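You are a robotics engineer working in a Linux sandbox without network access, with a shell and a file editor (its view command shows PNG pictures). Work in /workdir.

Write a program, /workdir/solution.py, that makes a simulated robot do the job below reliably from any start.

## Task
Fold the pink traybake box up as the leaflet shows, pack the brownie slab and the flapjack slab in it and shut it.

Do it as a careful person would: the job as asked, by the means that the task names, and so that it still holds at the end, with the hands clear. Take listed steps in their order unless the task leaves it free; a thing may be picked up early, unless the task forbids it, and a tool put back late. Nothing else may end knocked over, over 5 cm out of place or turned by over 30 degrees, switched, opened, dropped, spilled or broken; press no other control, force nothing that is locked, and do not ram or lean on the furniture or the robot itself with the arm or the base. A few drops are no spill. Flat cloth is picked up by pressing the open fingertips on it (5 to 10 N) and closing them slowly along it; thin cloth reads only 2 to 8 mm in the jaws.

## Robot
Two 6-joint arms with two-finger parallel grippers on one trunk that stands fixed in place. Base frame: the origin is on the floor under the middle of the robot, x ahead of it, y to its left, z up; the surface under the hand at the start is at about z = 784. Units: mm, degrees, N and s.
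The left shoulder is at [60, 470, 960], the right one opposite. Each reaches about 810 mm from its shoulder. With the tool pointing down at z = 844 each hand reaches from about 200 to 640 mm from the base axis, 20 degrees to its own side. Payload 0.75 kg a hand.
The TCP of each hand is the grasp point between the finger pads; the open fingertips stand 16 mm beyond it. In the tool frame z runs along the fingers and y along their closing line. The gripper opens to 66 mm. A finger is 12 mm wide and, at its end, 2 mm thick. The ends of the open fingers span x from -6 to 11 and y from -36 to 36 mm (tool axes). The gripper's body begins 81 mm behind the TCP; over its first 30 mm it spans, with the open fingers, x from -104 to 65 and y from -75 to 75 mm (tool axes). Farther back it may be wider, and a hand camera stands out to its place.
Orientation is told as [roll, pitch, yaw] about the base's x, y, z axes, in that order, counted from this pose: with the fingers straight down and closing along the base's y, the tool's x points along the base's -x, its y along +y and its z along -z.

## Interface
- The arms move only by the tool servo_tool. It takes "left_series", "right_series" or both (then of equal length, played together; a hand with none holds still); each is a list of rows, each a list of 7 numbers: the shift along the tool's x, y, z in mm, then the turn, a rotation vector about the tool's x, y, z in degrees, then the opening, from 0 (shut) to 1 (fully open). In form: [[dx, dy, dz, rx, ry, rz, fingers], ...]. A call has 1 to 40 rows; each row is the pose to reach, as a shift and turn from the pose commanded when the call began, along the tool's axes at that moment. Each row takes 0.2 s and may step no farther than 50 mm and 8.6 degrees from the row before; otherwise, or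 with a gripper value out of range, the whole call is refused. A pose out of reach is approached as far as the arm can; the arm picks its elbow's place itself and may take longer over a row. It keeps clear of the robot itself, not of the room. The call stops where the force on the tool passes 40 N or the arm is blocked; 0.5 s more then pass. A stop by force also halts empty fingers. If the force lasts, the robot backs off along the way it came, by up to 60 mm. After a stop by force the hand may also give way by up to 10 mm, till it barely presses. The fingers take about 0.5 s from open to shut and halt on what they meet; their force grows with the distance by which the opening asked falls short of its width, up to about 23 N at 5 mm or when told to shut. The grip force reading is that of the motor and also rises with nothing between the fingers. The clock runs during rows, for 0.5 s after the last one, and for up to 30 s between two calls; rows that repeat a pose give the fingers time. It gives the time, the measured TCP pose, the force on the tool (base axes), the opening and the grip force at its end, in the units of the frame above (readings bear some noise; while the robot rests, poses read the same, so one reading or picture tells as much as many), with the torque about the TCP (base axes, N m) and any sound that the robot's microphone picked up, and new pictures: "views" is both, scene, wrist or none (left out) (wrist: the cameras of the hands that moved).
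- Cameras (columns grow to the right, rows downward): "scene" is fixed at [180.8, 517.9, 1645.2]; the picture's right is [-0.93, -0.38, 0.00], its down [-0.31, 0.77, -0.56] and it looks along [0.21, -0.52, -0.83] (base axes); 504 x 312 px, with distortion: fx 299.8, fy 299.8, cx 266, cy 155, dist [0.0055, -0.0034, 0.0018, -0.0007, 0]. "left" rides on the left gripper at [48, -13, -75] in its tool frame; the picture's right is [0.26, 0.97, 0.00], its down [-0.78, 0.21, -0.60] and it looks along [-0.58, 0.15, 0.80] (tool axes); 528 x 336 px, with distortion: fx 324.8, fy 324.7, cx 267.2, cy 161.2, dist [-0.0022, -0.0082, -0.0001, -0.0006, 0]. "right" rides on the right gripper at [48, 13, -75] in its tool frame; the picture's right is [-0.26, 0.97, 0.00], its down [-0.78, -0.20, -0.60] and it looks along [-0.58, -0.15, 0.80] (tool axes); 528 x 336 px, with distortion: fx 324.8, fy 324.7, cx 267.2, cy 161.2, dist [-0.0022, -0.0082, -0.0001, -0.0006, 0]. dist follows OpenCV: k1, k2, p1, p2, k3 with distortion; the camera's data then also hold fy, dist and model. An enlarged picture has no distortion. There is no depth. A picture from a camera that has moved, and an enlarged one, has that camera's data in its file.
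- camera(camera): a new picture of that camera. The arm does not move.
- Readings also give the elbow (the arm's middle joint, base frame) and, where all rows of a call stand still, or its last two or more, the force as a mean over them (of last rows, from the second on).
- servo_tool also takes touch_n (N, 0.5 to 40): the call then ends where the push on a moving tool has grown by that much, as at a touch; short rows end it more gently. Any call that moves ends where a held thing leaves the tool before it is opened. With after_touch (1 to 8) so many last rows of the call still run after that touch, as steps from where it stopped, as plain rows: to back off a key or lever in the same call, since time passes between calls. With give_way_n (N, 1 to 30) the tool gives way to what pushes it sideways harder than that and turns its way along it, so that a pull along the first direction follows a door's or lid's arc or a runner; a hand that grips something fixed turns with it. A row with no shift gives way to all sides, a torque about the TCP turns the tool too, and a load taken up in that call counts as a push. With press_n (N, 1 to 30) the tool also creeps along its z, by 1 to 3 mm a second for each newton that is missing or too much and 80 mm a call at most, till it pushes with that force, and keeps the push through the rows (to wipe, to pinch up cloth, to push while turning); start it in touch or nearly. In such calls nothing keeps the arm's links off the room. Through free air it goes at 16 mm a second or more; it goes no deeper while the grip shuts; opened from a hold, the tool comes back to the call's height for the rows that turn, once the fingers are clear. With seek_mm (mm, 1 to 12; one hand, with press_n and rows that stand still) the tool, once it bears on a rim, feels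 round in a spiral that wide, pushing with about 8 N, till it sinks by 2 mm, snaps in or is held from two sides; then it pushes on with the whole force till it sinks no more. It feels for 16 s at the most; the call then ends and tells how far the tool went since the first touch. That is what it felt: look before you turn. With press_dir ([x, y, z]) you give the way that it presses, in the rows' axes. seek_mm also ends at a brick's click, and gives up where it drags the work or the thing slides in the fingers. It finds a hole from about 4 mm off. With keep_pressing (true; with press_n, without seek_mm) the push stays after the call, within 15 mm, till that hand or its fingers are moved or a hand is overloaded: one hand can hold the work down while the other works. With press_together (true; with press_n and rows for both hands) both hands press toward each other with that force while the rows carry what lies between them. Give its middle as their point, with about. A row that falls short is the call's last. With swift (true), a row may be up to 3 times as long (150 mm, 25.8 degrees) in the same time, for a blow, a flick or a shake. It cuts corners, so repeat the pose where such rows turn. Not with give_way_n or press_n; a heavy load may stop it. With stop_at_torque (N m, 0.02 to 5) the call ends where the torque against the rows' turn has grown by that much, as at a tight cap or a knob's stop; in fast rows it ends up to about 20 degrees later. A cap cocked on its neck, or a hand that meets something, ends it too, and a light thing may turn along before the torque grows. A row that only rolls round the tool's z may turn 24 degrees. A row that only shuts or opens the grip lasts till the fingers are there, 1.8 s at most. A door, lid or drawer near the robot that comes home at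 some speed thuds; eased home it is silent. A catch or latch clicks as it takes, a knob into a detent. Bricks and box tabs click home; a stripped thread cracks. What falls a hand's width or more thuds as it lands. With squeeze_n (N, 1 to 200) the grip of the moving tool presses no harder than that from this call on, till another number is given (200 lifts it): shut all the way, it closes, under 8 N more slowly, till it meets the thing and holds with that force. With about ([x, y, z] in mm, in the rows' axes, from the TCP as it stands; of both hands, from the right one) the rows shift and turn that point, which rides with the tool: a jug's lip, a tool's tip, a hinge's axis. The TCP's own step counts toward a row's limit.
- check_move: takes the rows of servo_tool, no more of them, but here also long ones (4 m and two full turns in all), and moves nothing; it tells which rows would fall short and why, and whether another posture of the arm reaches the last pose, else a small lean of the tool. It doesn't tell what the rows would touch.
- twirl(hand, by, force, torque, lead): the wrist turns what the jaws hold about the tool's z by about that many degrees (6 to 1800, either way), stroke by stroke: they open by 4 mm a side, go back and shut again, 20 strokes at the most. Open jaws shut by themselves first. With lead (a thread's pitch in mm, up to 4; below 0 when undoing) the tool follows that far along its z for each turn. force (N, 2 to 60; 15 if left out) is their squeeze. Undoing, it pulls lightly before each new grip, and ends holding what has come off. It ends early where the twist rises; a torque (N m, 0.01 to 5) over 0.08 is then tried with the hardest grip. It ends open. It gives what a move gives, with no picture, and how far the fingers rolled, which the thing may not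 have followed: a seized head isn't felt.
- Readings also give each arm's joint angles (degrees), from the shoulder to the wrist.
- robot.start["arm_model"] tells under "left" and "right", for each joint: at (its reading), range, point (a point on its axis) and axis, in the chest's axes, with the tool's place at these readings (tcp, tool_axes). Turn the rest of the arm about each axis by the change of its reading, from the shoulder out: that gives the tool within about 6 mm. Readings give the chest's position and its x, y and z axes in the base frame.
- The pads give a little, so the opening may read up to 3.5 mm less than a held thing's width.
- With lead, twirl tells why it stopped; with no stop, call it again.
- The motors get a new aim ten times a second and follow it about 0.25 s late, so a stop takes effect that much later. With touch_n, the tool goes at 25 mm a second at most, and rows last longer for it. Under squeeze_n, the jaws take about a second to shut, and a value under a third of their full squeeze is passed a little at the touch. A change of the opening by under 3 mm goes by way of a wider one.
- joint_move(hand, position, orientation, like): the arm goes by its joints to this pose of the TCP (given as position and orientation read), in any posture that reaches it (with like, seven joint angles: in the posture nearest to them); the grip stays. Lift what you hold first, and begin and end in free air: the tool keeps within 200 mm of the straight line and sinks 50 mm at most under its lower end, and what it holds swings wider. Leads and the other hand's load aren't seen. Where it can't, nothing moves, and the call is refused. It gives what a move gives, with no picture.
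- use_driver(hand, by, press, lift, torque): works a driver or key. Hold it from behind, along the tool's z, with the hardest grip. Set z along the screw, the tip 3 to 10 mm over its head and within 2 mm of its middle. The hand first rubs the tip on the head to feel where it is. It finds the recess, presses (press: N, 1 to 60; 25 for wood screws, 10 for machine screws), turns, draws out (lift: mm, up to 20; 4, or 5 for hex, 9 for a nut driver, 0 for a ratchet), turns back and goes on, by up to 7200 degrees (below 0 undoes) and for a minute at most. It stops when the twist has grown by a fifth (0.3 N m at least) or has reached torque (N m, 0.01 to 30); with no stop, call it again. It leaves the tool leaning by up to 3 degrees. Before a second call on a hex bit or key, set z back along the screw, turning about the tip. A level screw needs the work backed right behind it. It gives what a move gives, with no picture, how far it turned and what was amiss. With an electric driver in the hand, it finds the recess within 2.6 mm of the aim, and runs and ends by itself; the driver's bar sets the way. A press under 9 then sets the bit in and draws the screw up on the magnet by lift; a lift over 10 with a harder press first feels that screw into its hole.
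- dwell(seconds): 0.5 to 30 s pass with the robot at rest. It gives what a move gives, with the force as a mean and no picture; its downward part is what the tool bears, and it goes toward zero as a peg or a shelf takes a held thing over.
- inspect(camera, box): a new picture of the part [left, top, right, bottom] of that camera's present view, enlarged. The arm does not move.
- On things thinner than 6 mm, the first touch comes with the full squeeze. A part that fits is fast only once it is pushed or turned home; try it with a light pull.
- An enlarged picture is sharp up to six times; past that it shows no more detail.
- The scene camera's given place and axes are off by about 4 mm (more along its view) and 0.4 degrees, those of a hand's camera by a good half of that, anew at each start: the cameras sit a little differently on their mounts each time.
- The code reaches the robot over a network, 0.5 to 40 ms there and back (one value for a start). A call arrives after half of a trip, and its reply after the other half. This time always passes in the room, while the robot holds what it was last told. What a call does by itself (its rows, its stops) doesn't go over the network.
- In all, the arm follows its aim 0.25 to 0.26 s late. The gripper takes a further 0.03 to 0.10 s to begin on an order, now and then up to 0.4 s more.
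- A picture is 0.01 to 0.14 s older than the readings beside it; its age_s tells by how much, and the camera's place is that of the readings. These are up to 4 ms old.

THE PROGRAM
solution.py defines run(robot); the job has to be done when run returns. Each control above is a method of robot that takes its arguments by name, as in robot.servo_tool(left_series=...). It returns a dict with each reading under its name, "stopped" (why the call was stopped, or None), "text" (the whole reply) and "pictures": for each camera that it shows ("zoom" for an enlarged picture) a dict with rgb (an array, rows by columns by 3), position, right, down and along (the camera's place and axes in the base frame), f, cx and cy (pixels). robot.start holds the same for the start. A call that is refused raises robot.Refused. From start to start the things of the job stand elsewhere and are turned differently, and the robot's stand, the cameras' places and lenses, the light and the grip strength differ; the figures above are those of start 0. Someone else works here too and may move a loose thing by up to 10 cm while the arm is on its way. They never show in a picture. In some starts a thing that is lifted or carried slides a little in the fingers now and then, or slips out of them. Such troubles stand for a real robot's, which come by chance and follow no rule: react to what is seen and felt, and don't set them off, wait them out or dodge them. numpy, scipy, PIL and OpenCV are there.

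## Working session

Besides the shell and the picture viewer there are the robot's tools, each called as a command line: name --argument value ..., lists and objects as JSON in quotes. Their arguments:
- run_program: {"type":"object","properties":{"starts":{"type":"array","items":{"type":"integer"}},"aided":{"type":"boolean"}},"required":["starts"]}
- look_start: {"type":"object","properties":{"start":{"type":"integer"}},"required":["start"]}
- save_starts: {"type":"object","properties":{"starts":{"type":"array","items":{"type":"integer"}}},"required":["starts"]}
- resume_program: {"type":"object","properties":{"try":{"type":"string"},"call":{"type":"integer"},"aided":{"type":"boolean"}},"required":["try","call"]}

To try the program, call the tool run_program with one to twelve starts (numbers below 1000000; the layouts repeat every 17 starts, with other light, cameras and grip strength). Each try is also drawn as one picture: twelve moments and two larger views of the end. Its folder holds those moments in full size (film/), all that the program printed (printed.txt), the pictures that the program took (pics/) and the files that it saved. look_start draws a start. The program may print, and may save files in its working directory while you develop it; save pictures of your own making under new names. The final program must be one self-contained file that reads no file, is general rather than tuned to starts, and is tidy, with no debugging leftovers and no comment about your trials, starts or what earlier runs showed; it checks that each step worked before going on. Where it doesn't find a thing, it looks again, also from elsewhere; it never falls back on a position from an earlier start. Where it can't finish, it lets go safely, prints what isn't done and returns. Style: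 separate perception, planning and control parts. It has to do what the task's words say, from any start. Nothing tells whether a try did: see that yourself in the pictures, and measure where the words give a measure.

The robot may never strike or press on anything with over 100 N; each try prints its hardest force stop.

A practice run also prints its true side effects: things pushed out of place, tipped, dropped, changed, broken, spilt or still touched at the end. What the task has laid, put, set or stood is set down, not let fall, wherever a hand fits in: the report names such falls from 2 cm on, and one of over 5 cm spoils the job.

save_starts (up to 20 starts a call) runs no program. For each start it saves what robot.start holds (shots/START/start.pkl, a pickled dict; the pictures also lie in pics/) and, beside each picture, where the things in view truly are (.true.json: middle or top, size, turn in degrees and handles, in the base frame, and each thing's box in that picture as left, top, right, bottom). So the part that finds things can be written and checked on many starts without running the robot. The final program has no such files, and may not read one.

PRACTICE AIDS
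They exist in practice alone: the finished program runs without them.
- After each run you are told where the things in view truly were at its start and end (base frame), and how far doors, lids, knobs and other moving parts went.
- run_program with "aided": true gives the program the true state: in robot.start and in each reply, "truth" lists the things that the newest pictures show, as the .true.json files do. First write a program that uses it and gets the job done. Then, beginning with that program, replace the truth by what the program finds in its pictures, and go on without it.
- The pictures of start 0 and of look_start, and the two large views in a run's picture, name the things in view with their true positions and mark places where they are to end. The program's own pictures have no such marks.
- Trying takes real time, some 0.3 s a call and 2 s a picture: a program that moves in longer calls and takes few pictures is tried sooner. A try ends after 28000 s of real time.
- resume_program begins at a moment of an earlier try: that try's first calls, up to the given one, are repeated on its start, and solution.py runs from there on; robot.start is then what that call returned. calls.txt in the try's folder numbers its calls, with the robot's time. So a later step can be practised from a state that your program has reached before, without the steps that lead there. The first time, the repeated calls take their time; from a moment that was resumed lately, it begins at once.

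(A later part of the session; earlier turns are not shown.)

run_program --starts '[19,17,21,29,33,27]' --aided true

```text
start 19: the program ran to its end; ended at 925 s after 475 calls; force stops 0; side effects: brownie slab was dropped, not set down; brownie slab was let fall 6 cm into its place; picture: runs/045_start19/film.png
truly, at the start (base frame, mm): pink traybake box middle [366.0, 107.0, 785.0], turned 7.0 degrees; brownie slab middle [354.0, -156.0, 793.0], turned 9.0 degrees; pink traybake box inside top [366.0, 109.0, 787.0], turned 7.0 degrees; flapjack slab middle [516.0, -170.0, 793.0], turned -22.0 degrees; pink traybake box inner wall middle [388.0, -63.0, 785.0], turned to -0.0 degrees (shut 90.0, open 0.0); pink traybake box wall top middle [384.0, -31.0, 785.0], turned to -0.0 degrees (shut 90.0, open 0.0); pink traybake box left front ear middle [269.0, -9.0, 785.0], turned to -0.0 degrees (shut 90.0, open 0.0); pink traybake box front wall middle [380.0, 2.0, 785.0], turned to -0.0 degrees (shut 90.0, open 0.0); pink traybake box right front ear middle [489.0, 20.0, 785.0], turned to -0.0 degrees (shut 90.0, open 0.0); pink traybake box left side middle [256.0, 93.0, 785.0], turned to -0.0 degrees (shut 90.0, open 0.0); pink traybake box back wall middle [353.0, 213.0, 785.0], turned to -0.0 degrees (shut 90.0, open 0.0); pink traybake box left back ear middle [243.0, 195.0, 785.0], turned to 0.0 degrees (shut 90.0, open 0.0); pink traybake box right side middle [476.0, 121.0, 785.0], turned to -0.0 degrees (shut 90.0, open 0.0); pink traybake box lid middle [340.0, 313.0, 785.0], turned to 0.0 degrees (shut 90.0, open 0.0); pink traybake box right back ear middle [463.0, 223.0, 785.0], turned to 0.0 degrees (shut 90.0, open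 0.0); pink traybake box left lid wing middle [241.0, 304.0, 785.0], turned to 0.0 degrees (shut 90.0, open 0.0)
truly, at the end (base frame, mm): pink traybake box middle [400.0, 64.0, 785.0], turned 3.0 degrees; brownie slab middle [429.0, -136.0, 803.0], turned 3.0 degrees; pink traybake box inside top [400.0, 66.0, 787.0], turned 3.0 degrees; flapjack slab middle [516.0, -170.0, 793.0], turned -22.0 degrees; pink traybake box left back ear middle [343.0, 136.0, 815.0], turned to 86.1 degrees (shut 90.0, open 0.0); pink traybake box left side middle [318.0, 60.0, 815.0], turned to 89.6 degrees (shut 90.0, open 0.0); pink traybake box wall top middle [404.0, -9.0, 845.0], turned to 81.1 degrees (shut 90.0, open 0.0); pink traybake box right back ear middle [448.0, 143.0, 815.0], turned to 85.4 degrees (shut 90.0, open 0.0); pink traybake box back wall middle [394.0, 170.0, 785.0], turned to -0.0 degrees (shut 90.0, open 0.0); pink traybake box inner wall middle [404.0, -5.0, 816.0], turned to 98.1 degrees (shut 90.0, open 0.0); pink traybake box front wall middle [404.0, -12.0, 815.0], turned to 89.6 degrees (shut 90.0, open 0.0); pink traybake box left lid wing middle [289.0, 269.0, 785.0], turned to 0.1 degrees (shut 90.0, open 0.0); pink traybake box right side middle [482.0, 69.0, 815.0], turned to 88.8 degrees (shut 90.0, open 0.0); pink traybake box lid middle [388.0, 271.0, 785.0], turned to 0.0 degrees (shut 90.0, open 0.0); pink traybake box right front ear middle [457.0, -6.0, 815.0], turned to 89.6 degrees (shut 90.0, open 0.0); pink traybake box right lid wing middle [487.0, 280.0, 785.0], turned to 0.1 degrees (shut 90.0, open 0.0)
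truly, parts that move: pink traybake box inner wall turns from 90 (shut) to 0 (open) degrees: -0 at the start, -0 to 110.1 on the way, 98.1 at the end; pink traybake box wall top turns from 90 (shut) to 0 (open) degrees: -0 at the start, -1.1 to 97.1 on the way, 81.1 at the end; pink traybake box left front ear turns from 90 (shut) to 0 (open) degrees: -0 at the start, -31.1 to 145.3 on the way, 89.6 at the end; pink traybake box front wall turns from 90 (shut) to 0 (open) degrees: -0 at the start, -0.4 to 90.4 on the way, 89.6 at the end; pink traybake box right front ear turns from 90 (shut) to 0 (open) degrees: -0 at the start, -28.7 to 150.8 on the way, 89.6 at the end; pink traybake box left side turns from 90 (shut) to 0 (open) degrees: -0 at the start, -0 to 147.7 on the way, 89.6 at the end; pink traybake box back wall turns from 90 (shut) to 0 (open) degrees: -0 at the start, -0.4 to 0.8 on the way, -0 at the end; pink traybake box left back ear turns from 90 (shut) to 0 (open) degrees: 0 at the start, -31 to 146.2 on the way, 86.1 at the end

start 17: the program ran to its end; ended at 911 s after 464 calls; force stops 0; side effects: brownie slab was let fall 3 cm into its place; picture: runs/045_start17/film.png
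truly, at the start (base frame, mm): pink traybake box middle [486.0, 55.0, 785.0], turned 19.0 degrees; brownie slab middle [382.0, -228.0, 793.0], turned 172.0 degrees; pink traybake box inside top [486.0, 57.0, 787.0], turned 19.0 degrees; flapjack slab middle [531.0, -239.0, 793.0], turned -131.0 degrees; pink traybake box left back ear middle [348.0, 115.0, 785.0], turned to 0.0 degrees (shut 90.0, open 0.0); pink traybake box left lid wing middle [323.0, 221.0, 785.0], turned to 0.0 degrees (shut 90.0, open 0.0); pink traybake box left side middle [381.0, 18.0, 785.0], turned to -0.0 degrees (shut 90.0, open 0.0); pink traybake box back wall middle [451.0, 155.0, 785.0], turned to -0.0 degrees (shut 90.0, open 0.0); pink traybake box lid middle [418.0, 251.0, 785.0], turned to 0.0 degrees (shut 90.0, open 0.0); pink traybake box left front ear middle [416.0, -79.0, 785.0], turned to -0.0 degrees (shut 90.0, open 0.0); pink traybake box lid flap middle [386.0, 341.0, 785.0], turned to 0.0 degrees (shut 90.0, open 0.0); pink traybake box right back ear middle [557.0, 189.0, 785.0], turned to 0.0 degrees (shut 90.0, open 0.0); pink traybake box right lid wing middle [510.0, 287.0, 785.0], turned to 0.0 degrees (shut 90.0, open 0.0); pink traybake box front wall middle [522.0, -45.0, 785.0], turned to -0.0 degrees (shut 90.0, open 0.0); pink traybake box right side middle [591.0, 92.0, 785.0], turned to -0.0 degrees (shut 90.0, open 0.0); pink traybake box wall top middle [532.0, -76.0, 785.0], turned to -0.0 degrees (shut 90.0, open 0.0)
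truly, at the end (base frame, mm): pink traybake box middle [413.0, 85.0, 785.0], turned 4.0 degrees; brownie slab middle [481.0, -203.0, 803.0], turned 150.0 degrees; pink traybake box inside top [412.0, 86.0, 787.0], turned 4.0 degrees; flapjack slab middle [532.0, -239.0, 793.0], turned -131.0 degrees; pink traybake box left back ear middle [355.0, 156.0, 815.0], turned to 85.9 degrees (shut 90.0, open 0.0); pink traybake box left side middle [331.0, 79.0, 815.0], turned to 89.4 degrees (shut 90.0, open 0.0); pink traybake box wall top middle [417.0, 11.0, 845.0], turned to 81.1 degrees (shut 90.0, open 0.0); pink traybake box right back ear middle [460.0, 163.0, 815.0], turned to 85.6 degrees (shut 90.0, open 0.0); pink traybake box back wall middle [406.0, 191.0, 785.0], turned to -0.0 degrees (shut 90.0, open 0.0); pink traybake box inner wall middle [417.0, 15.0, 816.0], turned to 98.1 degrees (shut 90.0, open 0.0); pink traybake box front wall middle [417.0, 8.0, 815.0], turned to 89.6 degrees (shut 90.0, open 0.0); pink traybake box left lid wing middle [300.0, 289.0, 785.0], turned to 0.3 degrees (shut 90.0, open 0.0); pink traybake box right side middle [494.0, 90.0, 815.0], turned to 89.3 degrees (shut 90.0, open 0.0); pink traybake box lid middle [399.0, 291.0, 785.0], turned to 0.0 degrees (shut 90.0, open 0.0); pink traybake box right front ear middle [470.0, 15.0, 815.0], turned to 89.6 degrees (shut 90.0, open 0.0); pink traybake box right lid wing middle [498.0, 301.0, 785.0], turned to 0.5 degrees (shut 90.0, open 0.0)
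truly, parts that move: pink traybake box left back ear turns from 90 (shut) to 0 (open) degrees: 0 at the start, -27.9 to 145.9 on the way, 85.9 at the end; pink traybake box left lid wing turns from 90 (shut) to 0 (open) degrees: 0 at the start, 0 to 0.5 on the way, 0.3 at the end; pink traybake box left side turns from 90 (shut) to 0 (open) degrees: -0 at the start, -0 to 146.7 on the way, 89.4 at the end; pink traybake box back wall turns from 90 (shut) to 0 (open) degrees: -0 at the start, -0.4 to 0.4 on the way, -0 at the end; pink traybake box lid turns from 90 (shut) to 0 (open) degrees: 0 at the start, -0.1 to 0.1 on the way, 0 at the end; pink traybake box left front ear turns from 90 (shut) to 0 (open) degrees: -0 at the start, -27.9 to 146.2 on the way, 89.6 at the end; pink traybake box lid flap turns from 90 (shut) to 0 (open) degrees: 0 at the start, 0 to 0.4 on the way, 0.2 at the end; pink traybake box right back ear turns from 90 (shut) to 0 (open) degrees: 0 at the start, -27.9 to 145.3 on the way, 85.6 at the end

start 21: the program ran to its end; ended at 949 s after 482 calls; force stops 1, the hardest at 40 N; side effects: brownie slab was dropped, not set down; brownie slab was let fall 6 cm into its place; picture: runs/045_start21/film.png
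truly, at the start (base frame, mm): pink traybake box middle [433.0, 104.0, 785.0], turned -10.0 degrees; brownie slab middle [402.0, -182.0, 793.0], turned -17.0 degrees; pink traybake box inside top [434.0, 106.0, 787.0], turned -10.0 degrees; flapjack slab middle [556.0, -166.0, 793.0], turned 112.0 degrees; pink traybake box left side middle [324.0, 124.0, 785.0], turned to -0.0 degrees (shut 90.0, open 0.0); pink traybake box left back ear middle [343.0, 225.0, 785.0], turned to 0.0 degrees (shut 90.0, open 0.0); pink traybake box left front ear middle [306.0, 23.0, 785.0], turned to -0.0 degrees (shut 90.0, open 0.0); pink traybake box back wall middle [453.0, 209.0, 785.0], turned to -0.0 degrees (shut 90.0, open 0.0); pink traybake box inner wall middle [402.0, -65.0, 785.0], turned to -0.0 degrees (shut 90.0, open 0.0); pink traybake box front wall middle [414.0, 0.0, 785.0], turned to -0.0 degrees (shut 90.0, open 0.0); pink traybake box wall top middle [408.0, -33.0, 785.0], turned to -0.0 degrees (shut 90.0, open 0.0); pink traybake box left lid wing middle [374.0, 329.0, 785.0], turned to 0.0 degrees (shut 90.0, open 0.0); pink traybake box lid middle [471.0, 308.0, 785.0], turned to 0.0 degrees (shut 90.0, open 0.0); pink traybake box right side middle [543.0, 84.0, 785.0], turned to -0.0 degrees (shut 90.0, open 0.0); pink traybake box right back ear middle [561.0, 185.0, 785.0], turned to 0.0 degrees (shut 90.0, open 0.0); pink traybake box right front ear middle [524.0, -17.0, 785.0], turned to -0.0 degrees (shut 90.0, open 0.0)
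truly, at the end (base frame, mm): pink traybake box middle [403.0, 66.0, 785.0], turned 3.0 degrees; brownie slab middle [413.0, -207.0, 792.0], turned -22.0 degrees; pink traybake box inside top [403.0, 68.0, 787.0], turned 3.0 degrees; flapjack slab middle [556.0, -166.0, 793.0], turned 112.0 degrees; pink traybake box left back ear middle [347.0, 138.0, 815.0], turned to 86.5 degrees (shut 90.0, open 0.0); pink traybake box left side middle [322.0, 62.0, 815.0], turned to 90.0 degrees (shut 90.0, open 0.0); pink traybake box wall top middle [407.0, -7.0, 845.0], turned to 82.7 degrees (shut 90.0, open 0.0); pink traybake box right back ear middle [451.0, 143.0, 814.0], turned to 87.4 degrees (shut 90.0, open 0.0); pink traybake box back wall middle [397.0, 172.0, 785.0], turned to 0.0 degrees (shut 90.0, open 0.0); pink traybake box inner wall middle [407.0, -3.0, 816.0], turned to 96.6 degrees (shut 90.0, open 0.0); pink traybake box front wall middle [408.0, -11.0, 815.0], turned to 89.6 degrees (shut 90.0, open 0.0); pink traybake box left lid wing middle [292.0, 271.0, 785.0], turned to 0.8 degrees (shut 90.0, open 0.0); pink traybake box right side middle [484.0, 71.0, 815.0], turned to 90.7 degrees (shut 90.0, open 0.0); pink traybake box lid middle [392.0, 273.0, 785.0], turned to 0.0 degrees (shut 90.0, open 0.0); pink traybake box right front ear middle [459.0, -4.0, 814.0], turned to 89.6 degrees (shut 90.0, open 0.0); pink traybake box right lid wing middle [491.0, 282.0, 785.0], turned to 0.3 degrees (shut 90.0, open 0.0)
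truly, parts that move: pink traybake box left side turns from 90 (shut) to 0 (open) degrees: -0 at the start, -0 to 148.6 on the way, 90 at the end; pink traybake box left back ear turns from 90 (shut) to 0 (open) degrees: 0 at the start, -35.1 to 146.6 on the way, 86.5 at the end; pink traybake box left front ear turns from 90 (shut) to 0 (open) degrees: -0 at the start, -35.1 to 143.6 on the way, 89.6 at the end; pink traybake box back wall turns from 90 (shut) to 0 (open) degrees: -0 at the start, -0.4 to 0.3 on the way, 0 at the end; pink traybake box inner wall turns from 90 (shut) to 0 (open) degrees: -0 at the start, -0.2 to 107.9 on the way, 96.6 at the end; pink traybake box front wall turns from 90 (shut) to 0 (open) degrees: -0 at the start, -0.8 to 90.4 on the way, 89.6 at the end; pink traybake box wall top turns from 90 (shut) to 0 (open) degrees: -0 at the start, -1.5 to 95.9 on the way, 82.7 at the end; pink traybake box left lid wing turns from 90 (shut) to 0 (open) degrees: 0 at the start, 0 to 1.3 on the way, 0.8 at the end

start 29: the program ran to its end; ended at 983 s after 516 calls; force stops 1, the hardest at 40 N; side effects: brownie slab was dropped, not set down; brownie slab was let fall 9 cm into its place; picture: runs/045_start29/film.png
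truly, at the start (base frame, mm): pink traybake box middle [472.0, 204.0, 785.0], turned 31.0 degrees; brownie slab middle [359.0, -60.0, 793.0], turned 11.0 degrees; pink traybake box inside top [471.0, 206.0, 787.0], turned 31.0 degrees; flapjack slab middle [492.0, -80.0, 793.0], turned 17.0 degrees; pink traybake box left front ear middle [431.0, 59.0, 785.0], turned to -0.0 degrees (shut 90.0, open 0.0); pink traybake box left side middle [377.0, 147.0, 785.0], turned to -0.0 degrees (shut 90.0, open 0.0); pink traybake box left back ear middle [324.0, 234.0, 785.0], turned to 0.0 degrees (shut 90.0, open 0.0); pink traybake box inner wall middle [562.0, 58.0, 785.0], turned to -0.0 degrees (shut 90.0, open 0.0); pink traybake box left lid wing middle [278.0, 333.0, 785.0], turned to 0.0 degrees (shut 90.0, open 0.0); pink traybake box wall top middle [545.0, 86.0, 785.0], turned to -0.0 degrees (shut 90.0, open 0.0); pink traybake box front wall middle [528.0, 114.0, 785.0], turned to -0.0 degrees (shut 90.0, open 0.0); pink traybake box back wall middle [417.0, 295.0, 785.0], turned to -0.0 degrees (shut 90.0, open 0.0); pink traybake box lid middle [365.0, 382.0, 785.0], turned to 0.0 degrees (shut 90.0, open 0.0); pink traybake box lid flap middle [314.0, 464.0, 785.0], turned to 0.0 degrees (shut 90.0, open 0.0); pink traybake box right lid wing middle [448.0, 436.0, 785.0], turned to 0.0 degrees (shut 90.0, open 0.0); pink traybake box right back ear middle [514.0, 350.0, 785.0], turned to 0.0 degrees (shut 90.0, open 0.0)
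truly, at the end (base frame, mm): pink traybake box middle [400.0, 88.0, 785.0], turned 3.0 degrees; brownie slab middle [386.0, -50.0, 793.0], turned 17.0 degrees; pink traybake box inside top [400.0, 90.0, 787.0], turned 3.0 degrees; flapjack slab middle [492.0, -80.0, 793.0], turned 17.0 degrees; pink traybake box left back ear middle [344.0, 161.0, 815.0], turned to 86.0 degrees (shut 90.0, open 0.0); pink traybake box left side middle [318.0, 85.0, 815.0], turned to 90.0 degrees (shut 90.0, open 0.0); pink traybake box wall top middle [403.0, 15.0, 845.0], turned to 80.6 degrees (shut 90.0, open 0.0); pink traybake box right back ear middle [449.0, 166.0, 815.0], turned to 85.0 degrees (shut 90.0, open 0.0); pink traybake box back wall middle [395.0, 195.0, 785.0], turned to 0.0 degrees (shut 90.0, open 0.0); pink traybake box inner wall middle [403.0, 19.0, 816.0], turned to 98.6 degrees (shut 90.0, open 0.0); pink traybake box front wall middle [403.0, 12.0, 815.0], turned to 89.6 degrees (shut 90.0, open 0.0); pink traybake box left lid wing middle [291.0, 295.0, 785.0], turned to 0.3 degrees (shut 90.0, open 0.0); pink traybake box right side middle [482.0, 92.0, 815.0], turned to 88.7 degrees (shut 90.0, open 0.0); pink traybake box right front ear middle [456.0, 17.0, 815.0], turned to 89.6 degrees (shut 90.0, open 0.0); pink traybake box lid middle [390.0, 296.0, 785.0], turned to -0.0 degrees (shut 90.0, open 0.0); pink traybake box right lid wing middle [490.0, 303.0, 785.0], turned to 0.2 degrees (shut 90.0, open 0.0)
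truly, parts that move: pink traybake box left front ear turns from 90 (shut) to 0 (open) degrees: -0 at the start, -61.4 to 146.8 on the way, 89.6 at the end; pink traybake box left side turns from 90 (shut) to 0 (open) degrees: -0 at the start, -0 to 155.8 on the way, 90 at the end; pink traybake box left back ear turns from 90 (shut) to 0 (open) degrees: 0 at the start, -61.3 to 145.9 on the way, 86 at the end; pink traybake box inner wall turns from 90 (shut) to 0 (open) degrees: -0 at the start, -0 to 107.6 on the way, 98.6 at the end; pink traybake box left lid wing turns from 90 (shut) to 0 (open) degrees: 0 at the start, 0 to 0.5 on the way, 0.3 at the end; pink traybake box wall top turns from 90 (shut) to 0 (open) degrees: -0 at the start, -0.4 to 97.8 on the way, 80.6 at the end; pink traybake box front wall turns from 90 (shut) to 0 (open) degrees: -0 at the start, -0.2 to 90.4 on the way, 89.6 at the end; pink traybake box back wall turns from 90 (shut) to 0 (open) degrees: -0 at the start, -0.6 to 0.6 on the way, 0 at the end

start 33: the program ran to its end; ended at 1429 s after 705 calls; force stops 0; side effects: none; picture: runs/045_start33/film.png
truly, at the start (base frame, mm): pink traybake box middle [464.0, 130.0, 785.0], turned 36.0 degrees; brownie slab middle [349.0, -106.0, 793.0], turned -64.0 degrees; pink traybake box inside top [463.0, 131.0, 787.0], turned 36.0 degrees; flapjack slab middle [648.0, -100.0, 793.0], turned 64.0 degrees; pink traybake box left back ear middle [314.0, 148.0, 785.0], turned to 0.0 degrees (shut 90.0, open 0.0); pink traybake box left side middle [374.0, 64.0, 785.0], turned to -0.0 degrees (shut 90.0, open 0.0); pink traybake box left front ear middle [435.0, -18.0, 785.0], turned to -0.0 degrees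 (shut 90.0, open 0.0); pink traybake box back wall middle [401.0, 216.0, 785.0], turned to -0.0 degrees (shut 90.0, open 0.0); pink traybake box left lid wing middle [259.0, 242.0, 785.0], turned to 0.0 degrees (shut 90.0, open 0.0); pink traybake box lid middle [342.0, 297.0, 785.0], turned to -0.0 degrees (shut 90.0, open 0.0); pink traybake box front wall middle [526.0, 44.0, 785.0], turned to -0.0 degrees (shut 90.0, open 0.0); pink traybake box right back ear middle [493.0, 278.0, 785.0], turned to 0.0 degrees (shut 90.0, open 0.0); pink traybake box wall top middle [546.0, 17.0, 785.0], turned to -0.0 degrees (shut 90.0, open 0.0); pink traybake box right side middle [554.0, 195.0, 785.0], turned to -0.0 degrees (shut 90.0, open 0.0); pink traybake box inner wall middle [565.0, -9.0, 785.0], turned to -0.0 degrees (shut 90.0, open 0.0); pink traybake box lid flap middle [285.0, 375.0, 785.0], turned to 0.0 degrees (shut 90.0, open 0.0)
truly, at the end (base frame, mm): pink traybake box middle [408.0, -31.0, 785.0], turned 1.0 degrees; pink traybake box wall top middle [409.0, -105.0, 845.0], turned to 82.5 degrees (shut 90.0, open 0.0); pink traybake box front wall middle [409.0, -108.0, 815.0], turned to 89.6 degrees (shut 90.0, open 0.0); pink traybake box inner wall middle [409.0, -101.0, 816.0], turned to 96.7 degrees (shut 90.0, open 0.0); pink traybake box lid flap middle [409.0, -96.0, 813.0], turned to 85.2 degrees (shut 90.0, open 0.0); bundled apron middle [468.0, 802.0, 844.0], turned -82.0 degrees; pink traybake box back wall middle [406.0, 46.0, 815.0], turned to 88.0 degrees (shut 90.0, open 0.0); pink traybake box left back ear middle [354.0, 41.0, 815.0], turned to 89.5 degrees (shut 90.0, open 0.0); pink traybake box left side middle [326.0, -33.0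, 815.0], turned to 89.7 degrees (shut 90.0, open 0.0); pink traybake box lid middle [408.0, -24.0, 841.0], turned to 94.6 degrees (shut 90.0, open 0.0)
truly, parts that move: pink traybake box left back ear turns from 90 (shut) to 0 (open) degrees: 0 at the start, -33.8 to 146 on the way, 89.5 at the end; pink traybake box left side turns from 90 (shut) to 0 (open) degrees: -0 at the start, -0 to 148.3 on the way, 89.7 at the end; pink traybake box left front ear turns from 90 (shut) to 0 (open) degrees: -0 at the start, -33.9 to 143.4 on the way, 89.6 at the end; pink traybake box back wall turns from 90 (shut) to 0 (open) degrees: -0 at the start, -0.2 to 90.4 on the way, 88 at the end; pink traybake box left lid wing turns from 90 (shut) to 0 (open) degrees: 0 at the start, 0 to 155.3 on the way, 92.4 at the end; pink traybake box lid turns from 90 (shut) to 0 (open) degrees: -0 at the start, -2.6 to 94.7 on the way, 94.6 at the end; pink traybake box front wall turns from 90 (shut) to 0 (open) degrees: -0 at the start, -0.2 to 90.4 on the way, 89.6 at the end; pink traybake box right back ear turns from 90 (shut) to 0 (open) degrees: 0 at the start, -55.5 to 145.4 on the way, 89.5 at the end

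start 27: the program ran to its end; ended at 982 s after 513 calls; force stops 0; side effects: brownie slab was dropped, not set down; brownie slab was let fall 9 cm into its place; picture: runs/045_start27/film.png
truly, at the start (base frame, mm): pink traybake box middle [381.0, -2.0, 785.0], turned 2.0 degrees; brownie slab middle [262.0, -198.0, 793.0], turned 76.0 degrees; pink traybake box inside top [381.0, -1.0, 787.0], turned 2.0 degrees; flapjack slab middle [554.0, -205.0, 793.0], turned -17.0 degrees; pink traybake box left back ear middle [266.0, 96.0, 785.0], turned to 0.0 degrees (shut 90.0, open 0.0); pink traybake box left side middle [270.0, -7.0, 785.0], turned to 0.0 degrees (shut 90.0, open 0.0); pink traybake box back wall middle [377.0, 104.0, 785.0], turned to -0.0 degrees (shut 90.0, open 0.0); pink traybake box left lid wing middle [274.0, 204.0, 785.0], turned to 0.0 degrees (shut 90.0, open 0.0); pink traybake box inner wall middle [388.0, -174.0, 785.0], turned to 0.0 degrees (shut 90.0, open 0.0); pink traybake box lid middle [373.0, 205.0, 785.0], turned to 0.0 degrees (shut 90.0, open 0.0); pink traybake box left front ear middle [274.0, -109.0, 785.0], turned to -0.0 degrees (shut 90.0, open 0.0); pink traybake box wall top middle [386.0, -141.0, 785.0], turned to -0.0 degrees (shut 90.0, open 0.0); pink traybake box front wall middle [385.0, -109.0, 785.0], turned to 0.0 degrees (shut 90.0, open 0.0); pink traybake box right back ear middle [488.0, 104.0, 785.0], turned to 0.0 degrees (shut 90.0, open 0.0); pink traybake box right side middle [492.0, 2.0, 785.0], turned to -0.0 degrees (shut 90.0, open 0.0); pink traybake box right lid wing middle [472.0, 212.0, 785.0], turned to 0.0 degrees (shut 90.0, open 0.0)
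truly, at the end (base frame, mm): pink traybake box middle [399.0, 77.0, 785.0], turned 3.0 degrees; brownie slab middle [302.0, -100.0, 792.0], turned 60.0 degrees; pink traybake box inside top [399.0, 79.0, 787.0], turned 3.0 degrees; flapjack slab middle [554.0, -205.0, 793.0], turned -17.0 degrees; pink traybake box left back ear middle [342.0, 150.0, 815.0], turned to 85.8 degrees (shut 90.0, open 0.0); pink traybake box left side middle [317.0, 73.0, 815.0], turned to 89.7 degrees (shut 90.0, open 0.0); pink traybake box wall top middle [402.0, 4.0, 845.0], turned to 82.1 degrees (shut 90.0, open 0.0); pink traybake box right back ear middle [447.0, 155.0, 815.0], turned to 85.8 degrees (shut 90.0, open 0.0); pink traybake box left front ear middle [350.0, 1.0, 815.0], turned to 89.6 degrees (shut 90.0, open 0.0); pink traybake box back wall middle [393.0, 183.0, 785.0], turned to -0.0 degrees (shut 90.0, open 0.0); pink traybake box inner wall middle [402.0, 8.0, 816.0], turned to 97.1 degrees (shut 90.0, open 0.0); pink traybake box front wall middle [403.0, 0.0, 815.0], turned to 89.6 degrees (shut 90.0, open 0.0); pink traybake box left lid wing middle [289.0, 283.0, 785.0], turned to 0.6 degrees (shut 90.0, open 0.0); pink traybake box right side middle [481.0, 81.0, 815.0], turned to 88.9 degrees (shut 90.0, open 0.0); pink traybake box lid middle [388.0, 284.0, 785.0], turned to 0.0 degrees (shut 90.0, open 0.0); pink traybake box right lid wing middle [487.0, 293.0, 785.0], turned to 0.3 degrees (shut 90.0, open 0.0)
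truly, parts that move: pink traybake box left back ear turns from 90 (shut) to 0 (open) degrees: 0 at the start, -37.3 to 145.3 on the way, 85.8 at the end; pink traybake box left side turns from 90 (shut) to 0 (open) degrees: 0 at the start, 0 to 149.1 on the way, 89.7 at the end; pink traybake box back wall turns from 90 (shut) to 0 (open) degrees: -0 at the start, -0.4 to 4 on the way, -0 at the end; pink traybake box left lid wing turns from 90 (shut) to 0 (open) degrees: 0 at the start, 0 to 0.7 on the way, 0.6 at the end; pink traybake box inner wall turns from 90 (shut) to 0 (open) degrees: 0 at the start, 0 to 99.7 on the way, 97.1 at the end; pink traybake box lid turns from 90 (shut) to 0 (open) degrees: 0 at the start, -0.1 to 0.1 on the way, 0 at the end; pink traybake box left front ear turns from 90 (shut) to 0 (open) degrees: -0 at the start, -37.4 to 144.8 on the way, 89.6 at the end; pink traybake box wall top turns from 90 (shut) to 0 (open) degrees: -0 at the start, -1.5 to 96.6 on the way, 82.1 at the end
```

```bash
cd /workdir; for d in runs/045_start33 runs/045_start19; do echo $d; cat $d/out.txt; done; for d in runs/045_start{17,21,29,27}; do echo $d; grep -v SOUND $d/out.txt | awk '/== pack/,0'; grep STOP $d/out.txt | head -1; done | cut -c1-200
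```

```text
runs/045_start33
== survey 0 t0
  cal 7+7/16 (462 128 35.9) [-2.1 -1.7 -0.1]
  68 survey b (-230 -121 -10.9) ERR[ 0.3  3.   0.  -0.9] tilt 0
  68 survey f (13 -289 -62.1) ERR[-3.6  4.2  0.  -0.1] tilt 0
== square_up 68 t102
  72 hold (462 128 35.9)
  78 drag r [-84 -33   6] err [  5 -20   0] w0
  79 drag (405 168 9.3)
  90 drag r [ -15 -112    6] err [  9 -12   0] w0
  91 drag (398 175 5.8)
  cal 13+14/30 (396 178 5.1) [-1.3 -2.9 -0.4]
== start_creases 170 t271
  183 pinch NS=13
  191 pinch l [96  3  5] err [-11   3 -13] w9
  195 pinch (403 179 6.7) FS=3
  207 pinch FS=15
Trouble while trying to lift the inner wall off the table: the left hand can't reach that far
  225 start_cr IW=10(-4~2) FS=15
== fold_sides 225 t416
  245 check_cr NS=88 NFE=-17 NBE=-16
  255 check_cr FS=87 FFE=-12 FBE=-12
  265 check_cr (395 179 7.6) ERR[-3.6 -1.2 -0.1] FS=92(-5~0) FFE=-30(-4~1) FBE=-30
== fold_ears 265 t529
  275 check_cr FS=81 FBE=86
  287 check_cr NS=82 NBE=87
  307 check_cr NS=77 NFE=84
  326 check_cr FS=76 FFE=89
== right_sides 326 t679
  343 right_si NS=89 FS=92
== raise_front 343 t705
  358 raise_fr FR=50 IW=12
== lock_front 358 t741
  363 drag (402 89 7.2) FR=46 IW=12(-5~3)
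  365 drag (399 71 7.0)
  SOUND 384 click, click
  388 roll_fro FR=90 WT=82(-39~7) IW=97(-66~7) NS=90(-5~1) NFE=90(-5~4)
== pack 388 t799
  392 pack_sla b none
Trouble while trying to pack the brownie: the brownie isn't in the jaws
  STOP 405 pack/back_off ['stopped in row 4 (right hand): the held thing left the tool; the commanded pose is now the measured one']
  414 pack FR=90(-92~2) NFE=90(-19~1) FFE=90(-19~1) FBE=86
  416 pack_sla b none
  STOP 426 pack/pack_slab/pick_up ['stopped in row 5 (right hand): the held thing left the tool; the commanded pose is now the measured one']
Trouble while trying to pack the brownie: the brownie isn't in the jaws
  438 pack FR=90(-95~1) IW=97(-5~10) NFE=90(-11~1) FFE=90(-19~1) FBE=86
  440 pack_sla b none
  STOP 450 pack/pack_slab/pick_up ['stopped in row 5 (right hand): the held thing left the tool; the commanded pose is now the measured one']
Trouble while trying to pack the brownie: the brownie isn't in the jaws
  462 pack FR=90(-94~1) WT=82(-6~10) NFE=90(-10~1) FFE=90(-20~1) FBE=86
  464 pack_sla b none
  STOP 474 pack/pack_slab/pick_up ['stopped in row 5 (right hand): the held thing left the tool; the commanded pose is now the measured one']
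  480 set_down b (-27 3 -0.6) ERR[ 0.3  1.2  3.9 -0.7] tilt 1
  486 sight_sl b (-26 1 0.6)
  503 set_down f (147 -195 -34.8) ERR[-1.9  3.3  6.8  0. ] tilt 5
  509 sight_sl f (149 -197 -34.4)
  525 set_down f (27 3 -1.8)
  531 sight_sl f (28 2 -0.6)
== fold_lid_panels 534 t1023
  545 drag (402 -32 0.1)
  563 pinch NW=8
  571 pinch l [ 89 226   5] err [-10   2 -13] w10
  575 pinch FW=4
  587 pinch (406 -29 2.2) FW=16
  601 pinch FL=14
  618 check_cr NW=93
  629 check_cr ERR[0.1 3.4 0.1] FR=90(-7~2) FW=94
  641 check_cr FL=61
== raise_back 641 t1266
  652 raise_ba FBE=86
  660 lift_lid BW=6? FL=59
  670 raise_ba BW=43? L=9 FL=59
== shut 670 t1338
  684 lower_li BW=90(-3~1) L=58(+3~1) FL=59 NBE=90(-5~1) FBE=90(-4~4) poor111/181
  701 press_li L=95(-3~1) FL=85(-9~2)
== back_off 701 t1413
== end 705 t1429
runs/045_start19
== survey 0 t0
  cal 7+8/16 (368 110 7.5) [2.1 2.6 0.3]
  71 survey b (-47 -253 -88.7) ERR[-2.7  6.8  0.  -0.5] tilt 0
  71 survey f none
== square_up 71 t106
  75 hold (369 110 7.5)
  79 hold WT=0
  83 drag (399 178 2.0)
  cal 15+16/31 (398 177 2.0) [0.9 1.6 0.2]
== start_creases 150 t235
  163 pinch NS=14
  175 pinch (408 179 3.8) FS=4
  187 pinch FS=16
  201 pinch (404 186 4.2) IW=8
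== fold_sides 201 t368
  221 check_cr NS=88 NFE=-15 NBE=-15
  231 check_cr FS=88 FFE=-13 FBE=-13
== fold_ears 231 t448
  241 check_cr FS=77 FBE=86
  253 check_cr NS=82 NBE=87
  273 check_cr NS=78 NFE=85
  292 check_cr FFE=89
== right_sides 292 t595
  309 right_si NS=89 FS=88
== raise_front 309 t621
  324 raise_fr FR=50 IW=12
== lock_front 324 t656
  328 drag (404 85 3.3) FR=46(+4~2)
  330 drag (398 68 2.8)
  SOUND 347 click, click
  351 roll_fro FR=90 WT=81(-22~6) IW=98(-41~9) NFE=90
== pack 351 t708
  355 pack_sla b none
  357 pack_sla b (-56 -218 -84.7) ERR[-0.6  2.6  0.  -0.5] tilt 0
  359 sight_sl b (-57 -217 94.7) ERR[-0.8  3.8  0.  -1.1] tilt 0
  362 sight_sl b (-56 -216 94.7) ERR[-0.2  3.9  0.  -1.1] tilt 0
Trouble while trying to pack the brownie: the brownie isn't in the jaws
  STOP 367 pack/back_off ['stopped in row 4 (right hand): the held thing left the tool; the commanded pose is now the measured one']
  375 pack FR=90(-7~2) FBE=85
  377 pack_sla b none
  381 sight_sl b (-43 -210 94.1) ERR[-1.1  5.3  0.  -0.7] tilt 0
  384 sight_sl b (-42 -210 93.5) ERR[-0.6  5.4  0.  -1.3] tilt 0
  STOP 386 pack/pack_slab/pick_up ['stopped in row 5 (right hand): the held thing left the tool; the commanded pose is now the measured one']
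Trouble while trying to pack the brownie: the brownie isn't in the jaws
  STOP 388 pack/back_off ['stopped in row 3 (right hand): the held thing left the tool; the commanded pose is now the measured one']
  398 pack WT=81(-29~4) FBE=85
  400 pack_sla b none
  404 sight_sl b (-24 -205 92.4) ERR[ 0.   4.9  0.  -0.5] tilt 0
  407 sight_sl b (-24 -205 93.0) ERR[0.  4.9 0.  0.1] tilt 0
Trouble while trying to pack the brownie: the brownie isn't in the jaws
  417 pack FR=90(-7~2) WT=81(-5~9) FBE=85
  419 pack_sla b none
  423 sight_sl b (-12 -205 91.6) ERR[-0.1  4.9  0.  -1.2] tilt 0
  426 sight_sl b (-12 -205 91.6) ERR[-0.1  4.9  0.  -1.2] tilt 0
  STOP 428 pack/pack_slab/pick_up ['stopped in row 5 (right hand): the held thing left the tool; the commanded pose is now the measured one']
Trouble while trying to pack the brownie: the brownie isn't in the jaws
  439 pack WT=81(-23~5) FBE=85
  441 pack_sla b none
  443 pack_sla b (5 -201 -88.9) ERR[ 1.   4.2 -9.  -0.8] tilt 10
  445 sight_sl b (6 -201 90.5) ERR[ 1.6  4.3 -9.  -1.4] tilt 10
  448 sight_sl b (7 -201 91.1) ERR[ 2.2  4.3 -9.  -0.8] tilt 10
Trouble while trying to pack the brownie: the brownie isn't in the jaws
  458 pack WT=81(-26~4) IW=98(-16~10) NFE=90(+6~10) FBE=85
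  460 pack_sla b none
  462 pack_sla b (19 -197 -88.3) ERR[  0.4   5.3 -10.    1.8] tilt 11
  464 sight_sl b (20 -199 89.2) ERR[  1.6   3.5 -10.   -0.7] tilt 11
  467 sight_sl b none
  467 sight_sl b none
Trouble while trying to pack the brownie: the brownie isn't where it was
  474 pack WT=81(-25~4) FBE=85
EXC Failure("couldn't pack the brownie") [('pack', 1636), ('ensure', 1300)]
  475 peek (401 66 3.4) 
runs/045_start17
== pack 340 t687
  344 pack_sla b none
  346 pack_sla b (-49 -307 78.6) ERR[0.3 4.2 0.  0.3] tilt 0
  348 sight_sl b (-49 -307 78.0) ERR[ 0.3  4.2  0.  -0.3] tilt 0
  351 sight_sl b (-50 -307 78.0) ERR[-0.3  4.3  0.  -0.3] tilt 0
Trouble while trying to pack the brownie: the brownie isn't in the jaws
  361 pack FR=90(-80~2) NFE=90(-10~1) FFE=90(-18~2) FBE=86
  363 pack_sla b none
  365 pack_sla b (-32 -310 78.0) ERR[ 0.   3.   0.  -0.3] tilt 0
  367 sight_sl b (-32 -310 77.4) ERR[ 0.   3.   0.  -0.9] tilt 0
  370 sight_sl b (-32 -310 77.4) ERR[ 0.   3.   0.  -0.9] tilt 0
Trouble while trying to pack the brownie: the brownie isn't in the jaws
  380 pack FR=90(-80~2) NFE=90(-10~1) FFE=90(-17~2) FBE=86
  382 pack_sla b none
  384 pack_sla b (-11 -313 76.7) ERR[-0.2  3.9  0.  -0.6] tilt 0
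  386 sight_sl b (-12 -313 76.1) ERR[-0.8  4.1  0.  -1.2] tilt 0
  389 sight_sl b (-12 -313 76.1) ERR[-0.8  4.1  0.  -1.2] tilt 0
Trouble while trying to pack the brownie: the brownie isn't in the jaws
  STOP 394 pack/back_off ['stopped in row 5 (right hand): the held thing left the tool; the commanded pose is now the measured one']
  402 pack FR=90(-79~2) IW=98(+9~10) NFE=90(-10~1) FFE=90(-18~2) FBE=86
  404 pack_sla b none
  406 pack_sla b (12 -319 74.2) ERR[ 4.3  1.3 -9.  -2.1] tilt 10
  408 sight_sl b (8 -316 76.6) ERR[ 0.7  3.4 -9.   0.3] tilt 10
  411 sight_sl b (9 -316 76.6) ERR[ 1.3  3.3 -9.   0.3] tilt 10
Trouble while trying to pack the brownie: the brownie isn't in the jaws
  STOP 414 pack/back_off ['stopped in row 4 (right hand): the held thing left the tool; the commanded pose is now the measured one']
  STOP 416 pack/back_off/hover ['stopped (right hand): the held thing left the tool; the commanded pose is now the measured one']
  424 pack FR=90(-80~2) NFE=90(-10~1) FFE=90(-17~2) FBE=86
  426 pack_sla b none
  428 pack_sla b (31 -301 68.0) ERR[  2.5   3.9 -10.    0.7] tilt 10
  430 sight_sl b (30 -302 66.2) ERR[  0.8   3.1 -10.   -1.1] tilt 10
  433 sight_sl b none
  433 sight_sl b none
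Trouble while trying to pack the brownie: the brownie isn't where it was
  440 pack FR=90(-80~2) NFE=90(-10~1) FFE=90(-17~2) FBE=86
  442 pack_sla b none
  444 pack_sla b (32 -301 68.0) ERR[  3.1   4.1 -10.    0.7] tilt 10
  446 sight_sl b (29 -301 66.2) ERR[  0.3   3.7 -10.   -1.1] tilt 10
  449 sight_sl b (30 -301 66.8) ERR[  0.9   3.5 -10.   -0.5] tilt 10
  STOP 451 pack/pack_slab/pick_up ['stopped in row 5 (right hand): the held thing left the tool; the commanded pose is now the measured one']
Trouble while trying to pack the brownie: the brownie isn't in the jaws
  STOP 453 pack/back_off ['stopped in row 4 (right hand): the held thing left the tool; the commanded pose is now the measured one']
  463 pack FR=90(-80~2) NFE=90(-10~1) FFE=90(-19~2) FBE=86
EXC Failure("couldn't pack the brownie") [('pack', 1636), ('ensure', 1300)]
  464 peek (404 80 3.3) 
  STOP 394 pack/back_off ['stopped in row 5 (right hand): the held thing left the tool; the commanded pose is now the measured one']
runs/045_start21
== pack 362 t738
  366 pack_sla b none
  370 sight_sl b (-14 -248 68.6) ERR[ 0.3  2.9  0.  -1.1] tilt 0
  373 sight_sl b (-14 -248 69.2) ERR[ 0.3  2.9  0.  -0.5] tilt 0
Trouble while trying to pack the brownie: the brownie isn't in the jaws
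  383 pack FR=90(-80~2) NFE=90(-11~1) FFE=90(-19~2) FBE=87
  385 pack_sla b none
  389 sight_sl b (1 -250 68.1) ERR[ 0.1  3.4  0.  -0.7] tilt 0
  392 sight_sl b (1 -250 68.7) ERR[ 0.1  3.4  0.  -0.1] tilt 0
  STOP 394 pack/pack_slab/pick_up ['stopped in row 5 (right hand): the held thing left the tool; the commanded pose is now the measured one']
Trouble while trying to pack the brownie: the brownie isn't in the jaws
  405 pack FR=90(-81~2) NFE=90(-11~1) FFE=90(-19~2) FBE=87
  407 pack_sla b none
  411 sight_sl b (19 -254 67.5) ERR[-0.5  2.8  0.  -0.3] tilt 0
  414 sight_sl b none
  414 sight_sl b none
Trouble while trying to pack the brownie: the brownie isn't where it was
  421 pack FR=90(-80~2) NFE=90(-11~1) FFE=90(-20~2) FBE=87
  423 pack_sla b none
  425 pack_sla b (-38 -261 67.5) ERR[-0.2  2.7  0.  -0.3] tilt 0
  427 sight_sl b (-37 -260 66.9) ERR[ 0.8  3.6  0.  -0.9] tilt 0
  430 sight_sl b (-37 -261 66.9) ERR[ 0.   3.3  0.  -0.9] tilt 0
Trouble while trying to pack the brownie: the brownie isn't in the jaws
  440 pack FR=90(-81~2) NFE=90(-11~1) FFE=90(-19~2) FBE=87
  442 pack_sla b none
  444 pack_sla b (-22 -267 66.8) ERR[-0.1  2.7  0.   0. ] tilt 0
  446 sight_sl b (-21 -267 65.6) ERR[ 0.8  3.6  0.  -1.2] tilt 0
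  449 sight_sl b (-21 -267 65.6) ERR[ 0.8  3.6  0.  -1.2] tilt 0
Trouble while trying to pack the brownie: the brownie isn't in the jaws
  459 pack FR=90(-81~2) NFE=90(-11~1) FFE=90(-19~2) FBE=87
  461 pack_sla b none
  465 sight_sl b (-7 -273 64.4) ERR[-0.2  3.4  0.  -1.4] tilt 0
  468 sight_sl b (-7 -273 65.0) ERR[ 0.3  3.1  0.  -0.8] tilt 0
Trouble while trying to pack the brownie: the brownie isn't in the jaws
  STOP 473 pack/back_off ['stopped in row 3 (right hand): the held thing left the tool; the commanded pose is now the measured one']
  481 pack FR=90(-81~2) NFE=90(-11~1) FFE=90(-19~2) FBE=87
EXC Failure("couldn't pack the brownie") [('pack', 1636), ('ensure', 1300)]
  482 peek (399 69 3.8) 
  STOP 157 start_creases/start_crease/pinch ['stopped in row 2 (left hand): the force on the tool passed its limit at 40 N (the readings are from after the ']
runs/045_start29
== pack 382 t761
  386 pack_sla b (-65 -154 -78.3) ERR[ 1.5 -0.3  0.  -5.7] tilt 0
  389 sight_sl b (-66 -151 107.3) ERR[ 0.1  3.2  0.  -0.1] tilt 0
  392 sight_sl b (-66 -150 107.3) ERR[-0.1  3.7  0.  -0.1] tilt 0
Trouble while trying to pack the brownie: the brownie isn't in the jaws
  STOP 397 pack/back_off ['stopped in row 5 (right hand): the held thing left the tool; the commanded pose is now the measured one']
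  405 pack WT=81(-32~5) IW=99(-32~10) NFE=90(+32~10) FBE=85
  407 pack_sla b none
  409 pack_sla b none
  410 pack_sla b none
  412 pack_sla b none
  413 pack_sla b none
  415 pack_sla b none
  416 pack_sla b none
  418 pack_sla b (-49 -143 -73.3) ERR[ 0.4  3.1  0.  -0.6] tilt 0
  420 sight_sl b (-50 -142 107.3) ERR[-0.4  3.5  0.  -0. ] tilt 0
  423 sight_sl b (-50 -142 106.7) ERR[-0.4  3.5  0.  -0.6] tilt 0
Trouble while trying to pack the brownie: the brownie isn't in the jaws
  433 pack WT=81(-34~4) IW=99(-38~8) FBE=85
  435 pack_sla b none
  437 pack_sla b none
  438 pack_sla b none
  440 pack_sla b none
  441 pack_sla b none
  443 pack_sla b none
  444 pack_sla b none
  448 sight_sl b (-36 -138 106.0) ERR[-1.1  3.2  0.  -0.3] tilt 0
  451 sight_sl b (-36 -138 105.4) ERR[-1.1  3.2  0.  -0.9] tilt 0
  STOP 453 pack/pack_slab/pick_up ['stopped in row 5 (right hand): the held thing left the tool; the commanded pose is now the measured one']
Trouble while trying to pack the brownie: the brownie isn't in the jaws
  458 back_off r [ -21 -136   73] err [ 1  2 13] w40
  459 rise r [ -20 -136  107] err [ 1  2 17] w40
  464 pack WT=81(-34~4) IW=99(-38~8) FBE=85
  466 pack_sla b (-18 -155 88.5) ERR[  3.3 -16.8   0.  -15.8] tilt 0
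  471 sight_sl b none
  471 sight_sl b none
Trouble while trying to pack the brownie: the brownie isn't where it was
  478 pack WT=81(-34~4) IW=99(-32~10) NFE=90(+32~10) FBE=85
  480 pack_sla b (-17 -156 89.7) ERR[  3.9 -17.4   0.  -14.6] tilt 0
  485 sight_sl b none
  485 sight_sl b none
Trouble while trying to pack the brownie: the brownie isn't where it was
  492 pack WT=81(-33~4) IW=99(-34~5) FBE=85
  494 pack_sla b none
  496 pack_sla b none
  497 pack_sla b none
  499 pack_sla b none
  500 pack_sla b none
  502 pack_sla b none
  503 pack_sla b (-17 -156 89.7) ERR[  3.9 -17.4   0.  -14.6] tilt 0
  508 sight_sl b none
  508 sight_sl b none
Trouble while trying to pack the brownie: the brownie isn't where it was
  515 pack FFE=90(-9~10) FBE=85
EXC Failure("couldn't pack the brownie") [('pack', 1636), ('ensure', 1300)]
  516 peek (398 83 2.0) 
  STOP 171 start_creases/start_crease/pinch ['stopped in row 11 (left hand): the force on the tool passed its limit at 40 N (the readings are from after the']
runs/045_start27
== pack 377 t757
Trouble while trying to pack the brownie: the brownie isn't in the jaws
  STOP 394 pack/back_off ['stopped in row 3 (right hand): the held thing left the tool; the commanded pose is now the measured one']
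  403 pack FR=90(+52~7) FFE=90(-28~10) FBE=86
  405 pack_sla b (-151 -259 -16.8) ERR[-2.5  3.3  1.   0.1] tilt 0
  STOP 413 pack/pack_slab/pick_up ['stopped in row 5 (right hand): the held thing left the tool; the commanded pose is now the measured one']
  STOP 417 pack/pack_slab/set_down ['stopped in row 5 (right hand): the held thing left the tool; the commanded pose is now the measured one']
Trouble while trying to pack the brownie: stopped in row 5 (right hand): the held thing left the tool; the commanded pose is now the measured one
  427 pack NFE=90(-5~1) FFE=90(-5~1) FBE=86
  429 pack_sla b (-135 -227 -28.7) ERR[-3.   3.3  1.   0.2] tilt 0
  435 sight_sl b (-134 -228 151.3) ERR[-1.8  2.7  1.   0.2] tilt 0
Trouble while trying to pack the brownie: the brownie isn't in the jaws
  446 pack NFE=90(+21~10) FFE=90(+21~10) FBE=86
  448 pack_sla b (-130 -212 -28.7) ERR[-2.4  2.6  1.   0.2] tilt 0
  STOP 456 pack/pack_slab/pick_up ['stopped in row 3 (right hand): the held thing left the tool; the commanded pose is now the measured one']
Trouble while trying to pack the brownie: the brownie isn't in the jaws
  468 pack FR=90(+55~7) FBE=86
  STOP 478 pack/pack_slab/pick_up ['stopped in row 5 (right hand): the held thing left the tool; the commanded pose is now the measured one']
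Trouble while trying to pack the brownie: the brownie isn't in the jaws
  490 pack NFE=90(-6~1) FFE=90(-5~1) FBE=86
  492 pack_sla b (-115 -181 -31.8) ERR[-2.3  2.8  1.   0.1] tilt 0
  495 sight_sl b (-114 -181 147.6) ERR[-0.8  2.7  1.  -0.5] tilt 0
  STOP 500 pack/pack_slab/pick_up ['stopped in row 5 (right hand): the held thing left the tool; the commanded pose is now the measured one']
Trouble while trying to pack the brownie: the brownie isn't in the jaws
  512 pack FR=90(+25~4) WT=82(-56~8) IW=97(-67~7) NFE=90(-10~1) FFE=90(-6~1) FBE=86
EXC Failure("couldn't pack the brownie") [('pack', 1636), ('ensure', 1300)]
  513 peek (402 72 2.4) 
  STOP 360 lock_front/roll_front ['stopped in row 26 (right hand): the held thing left the tool; the commanded pose is now the measured one']
```

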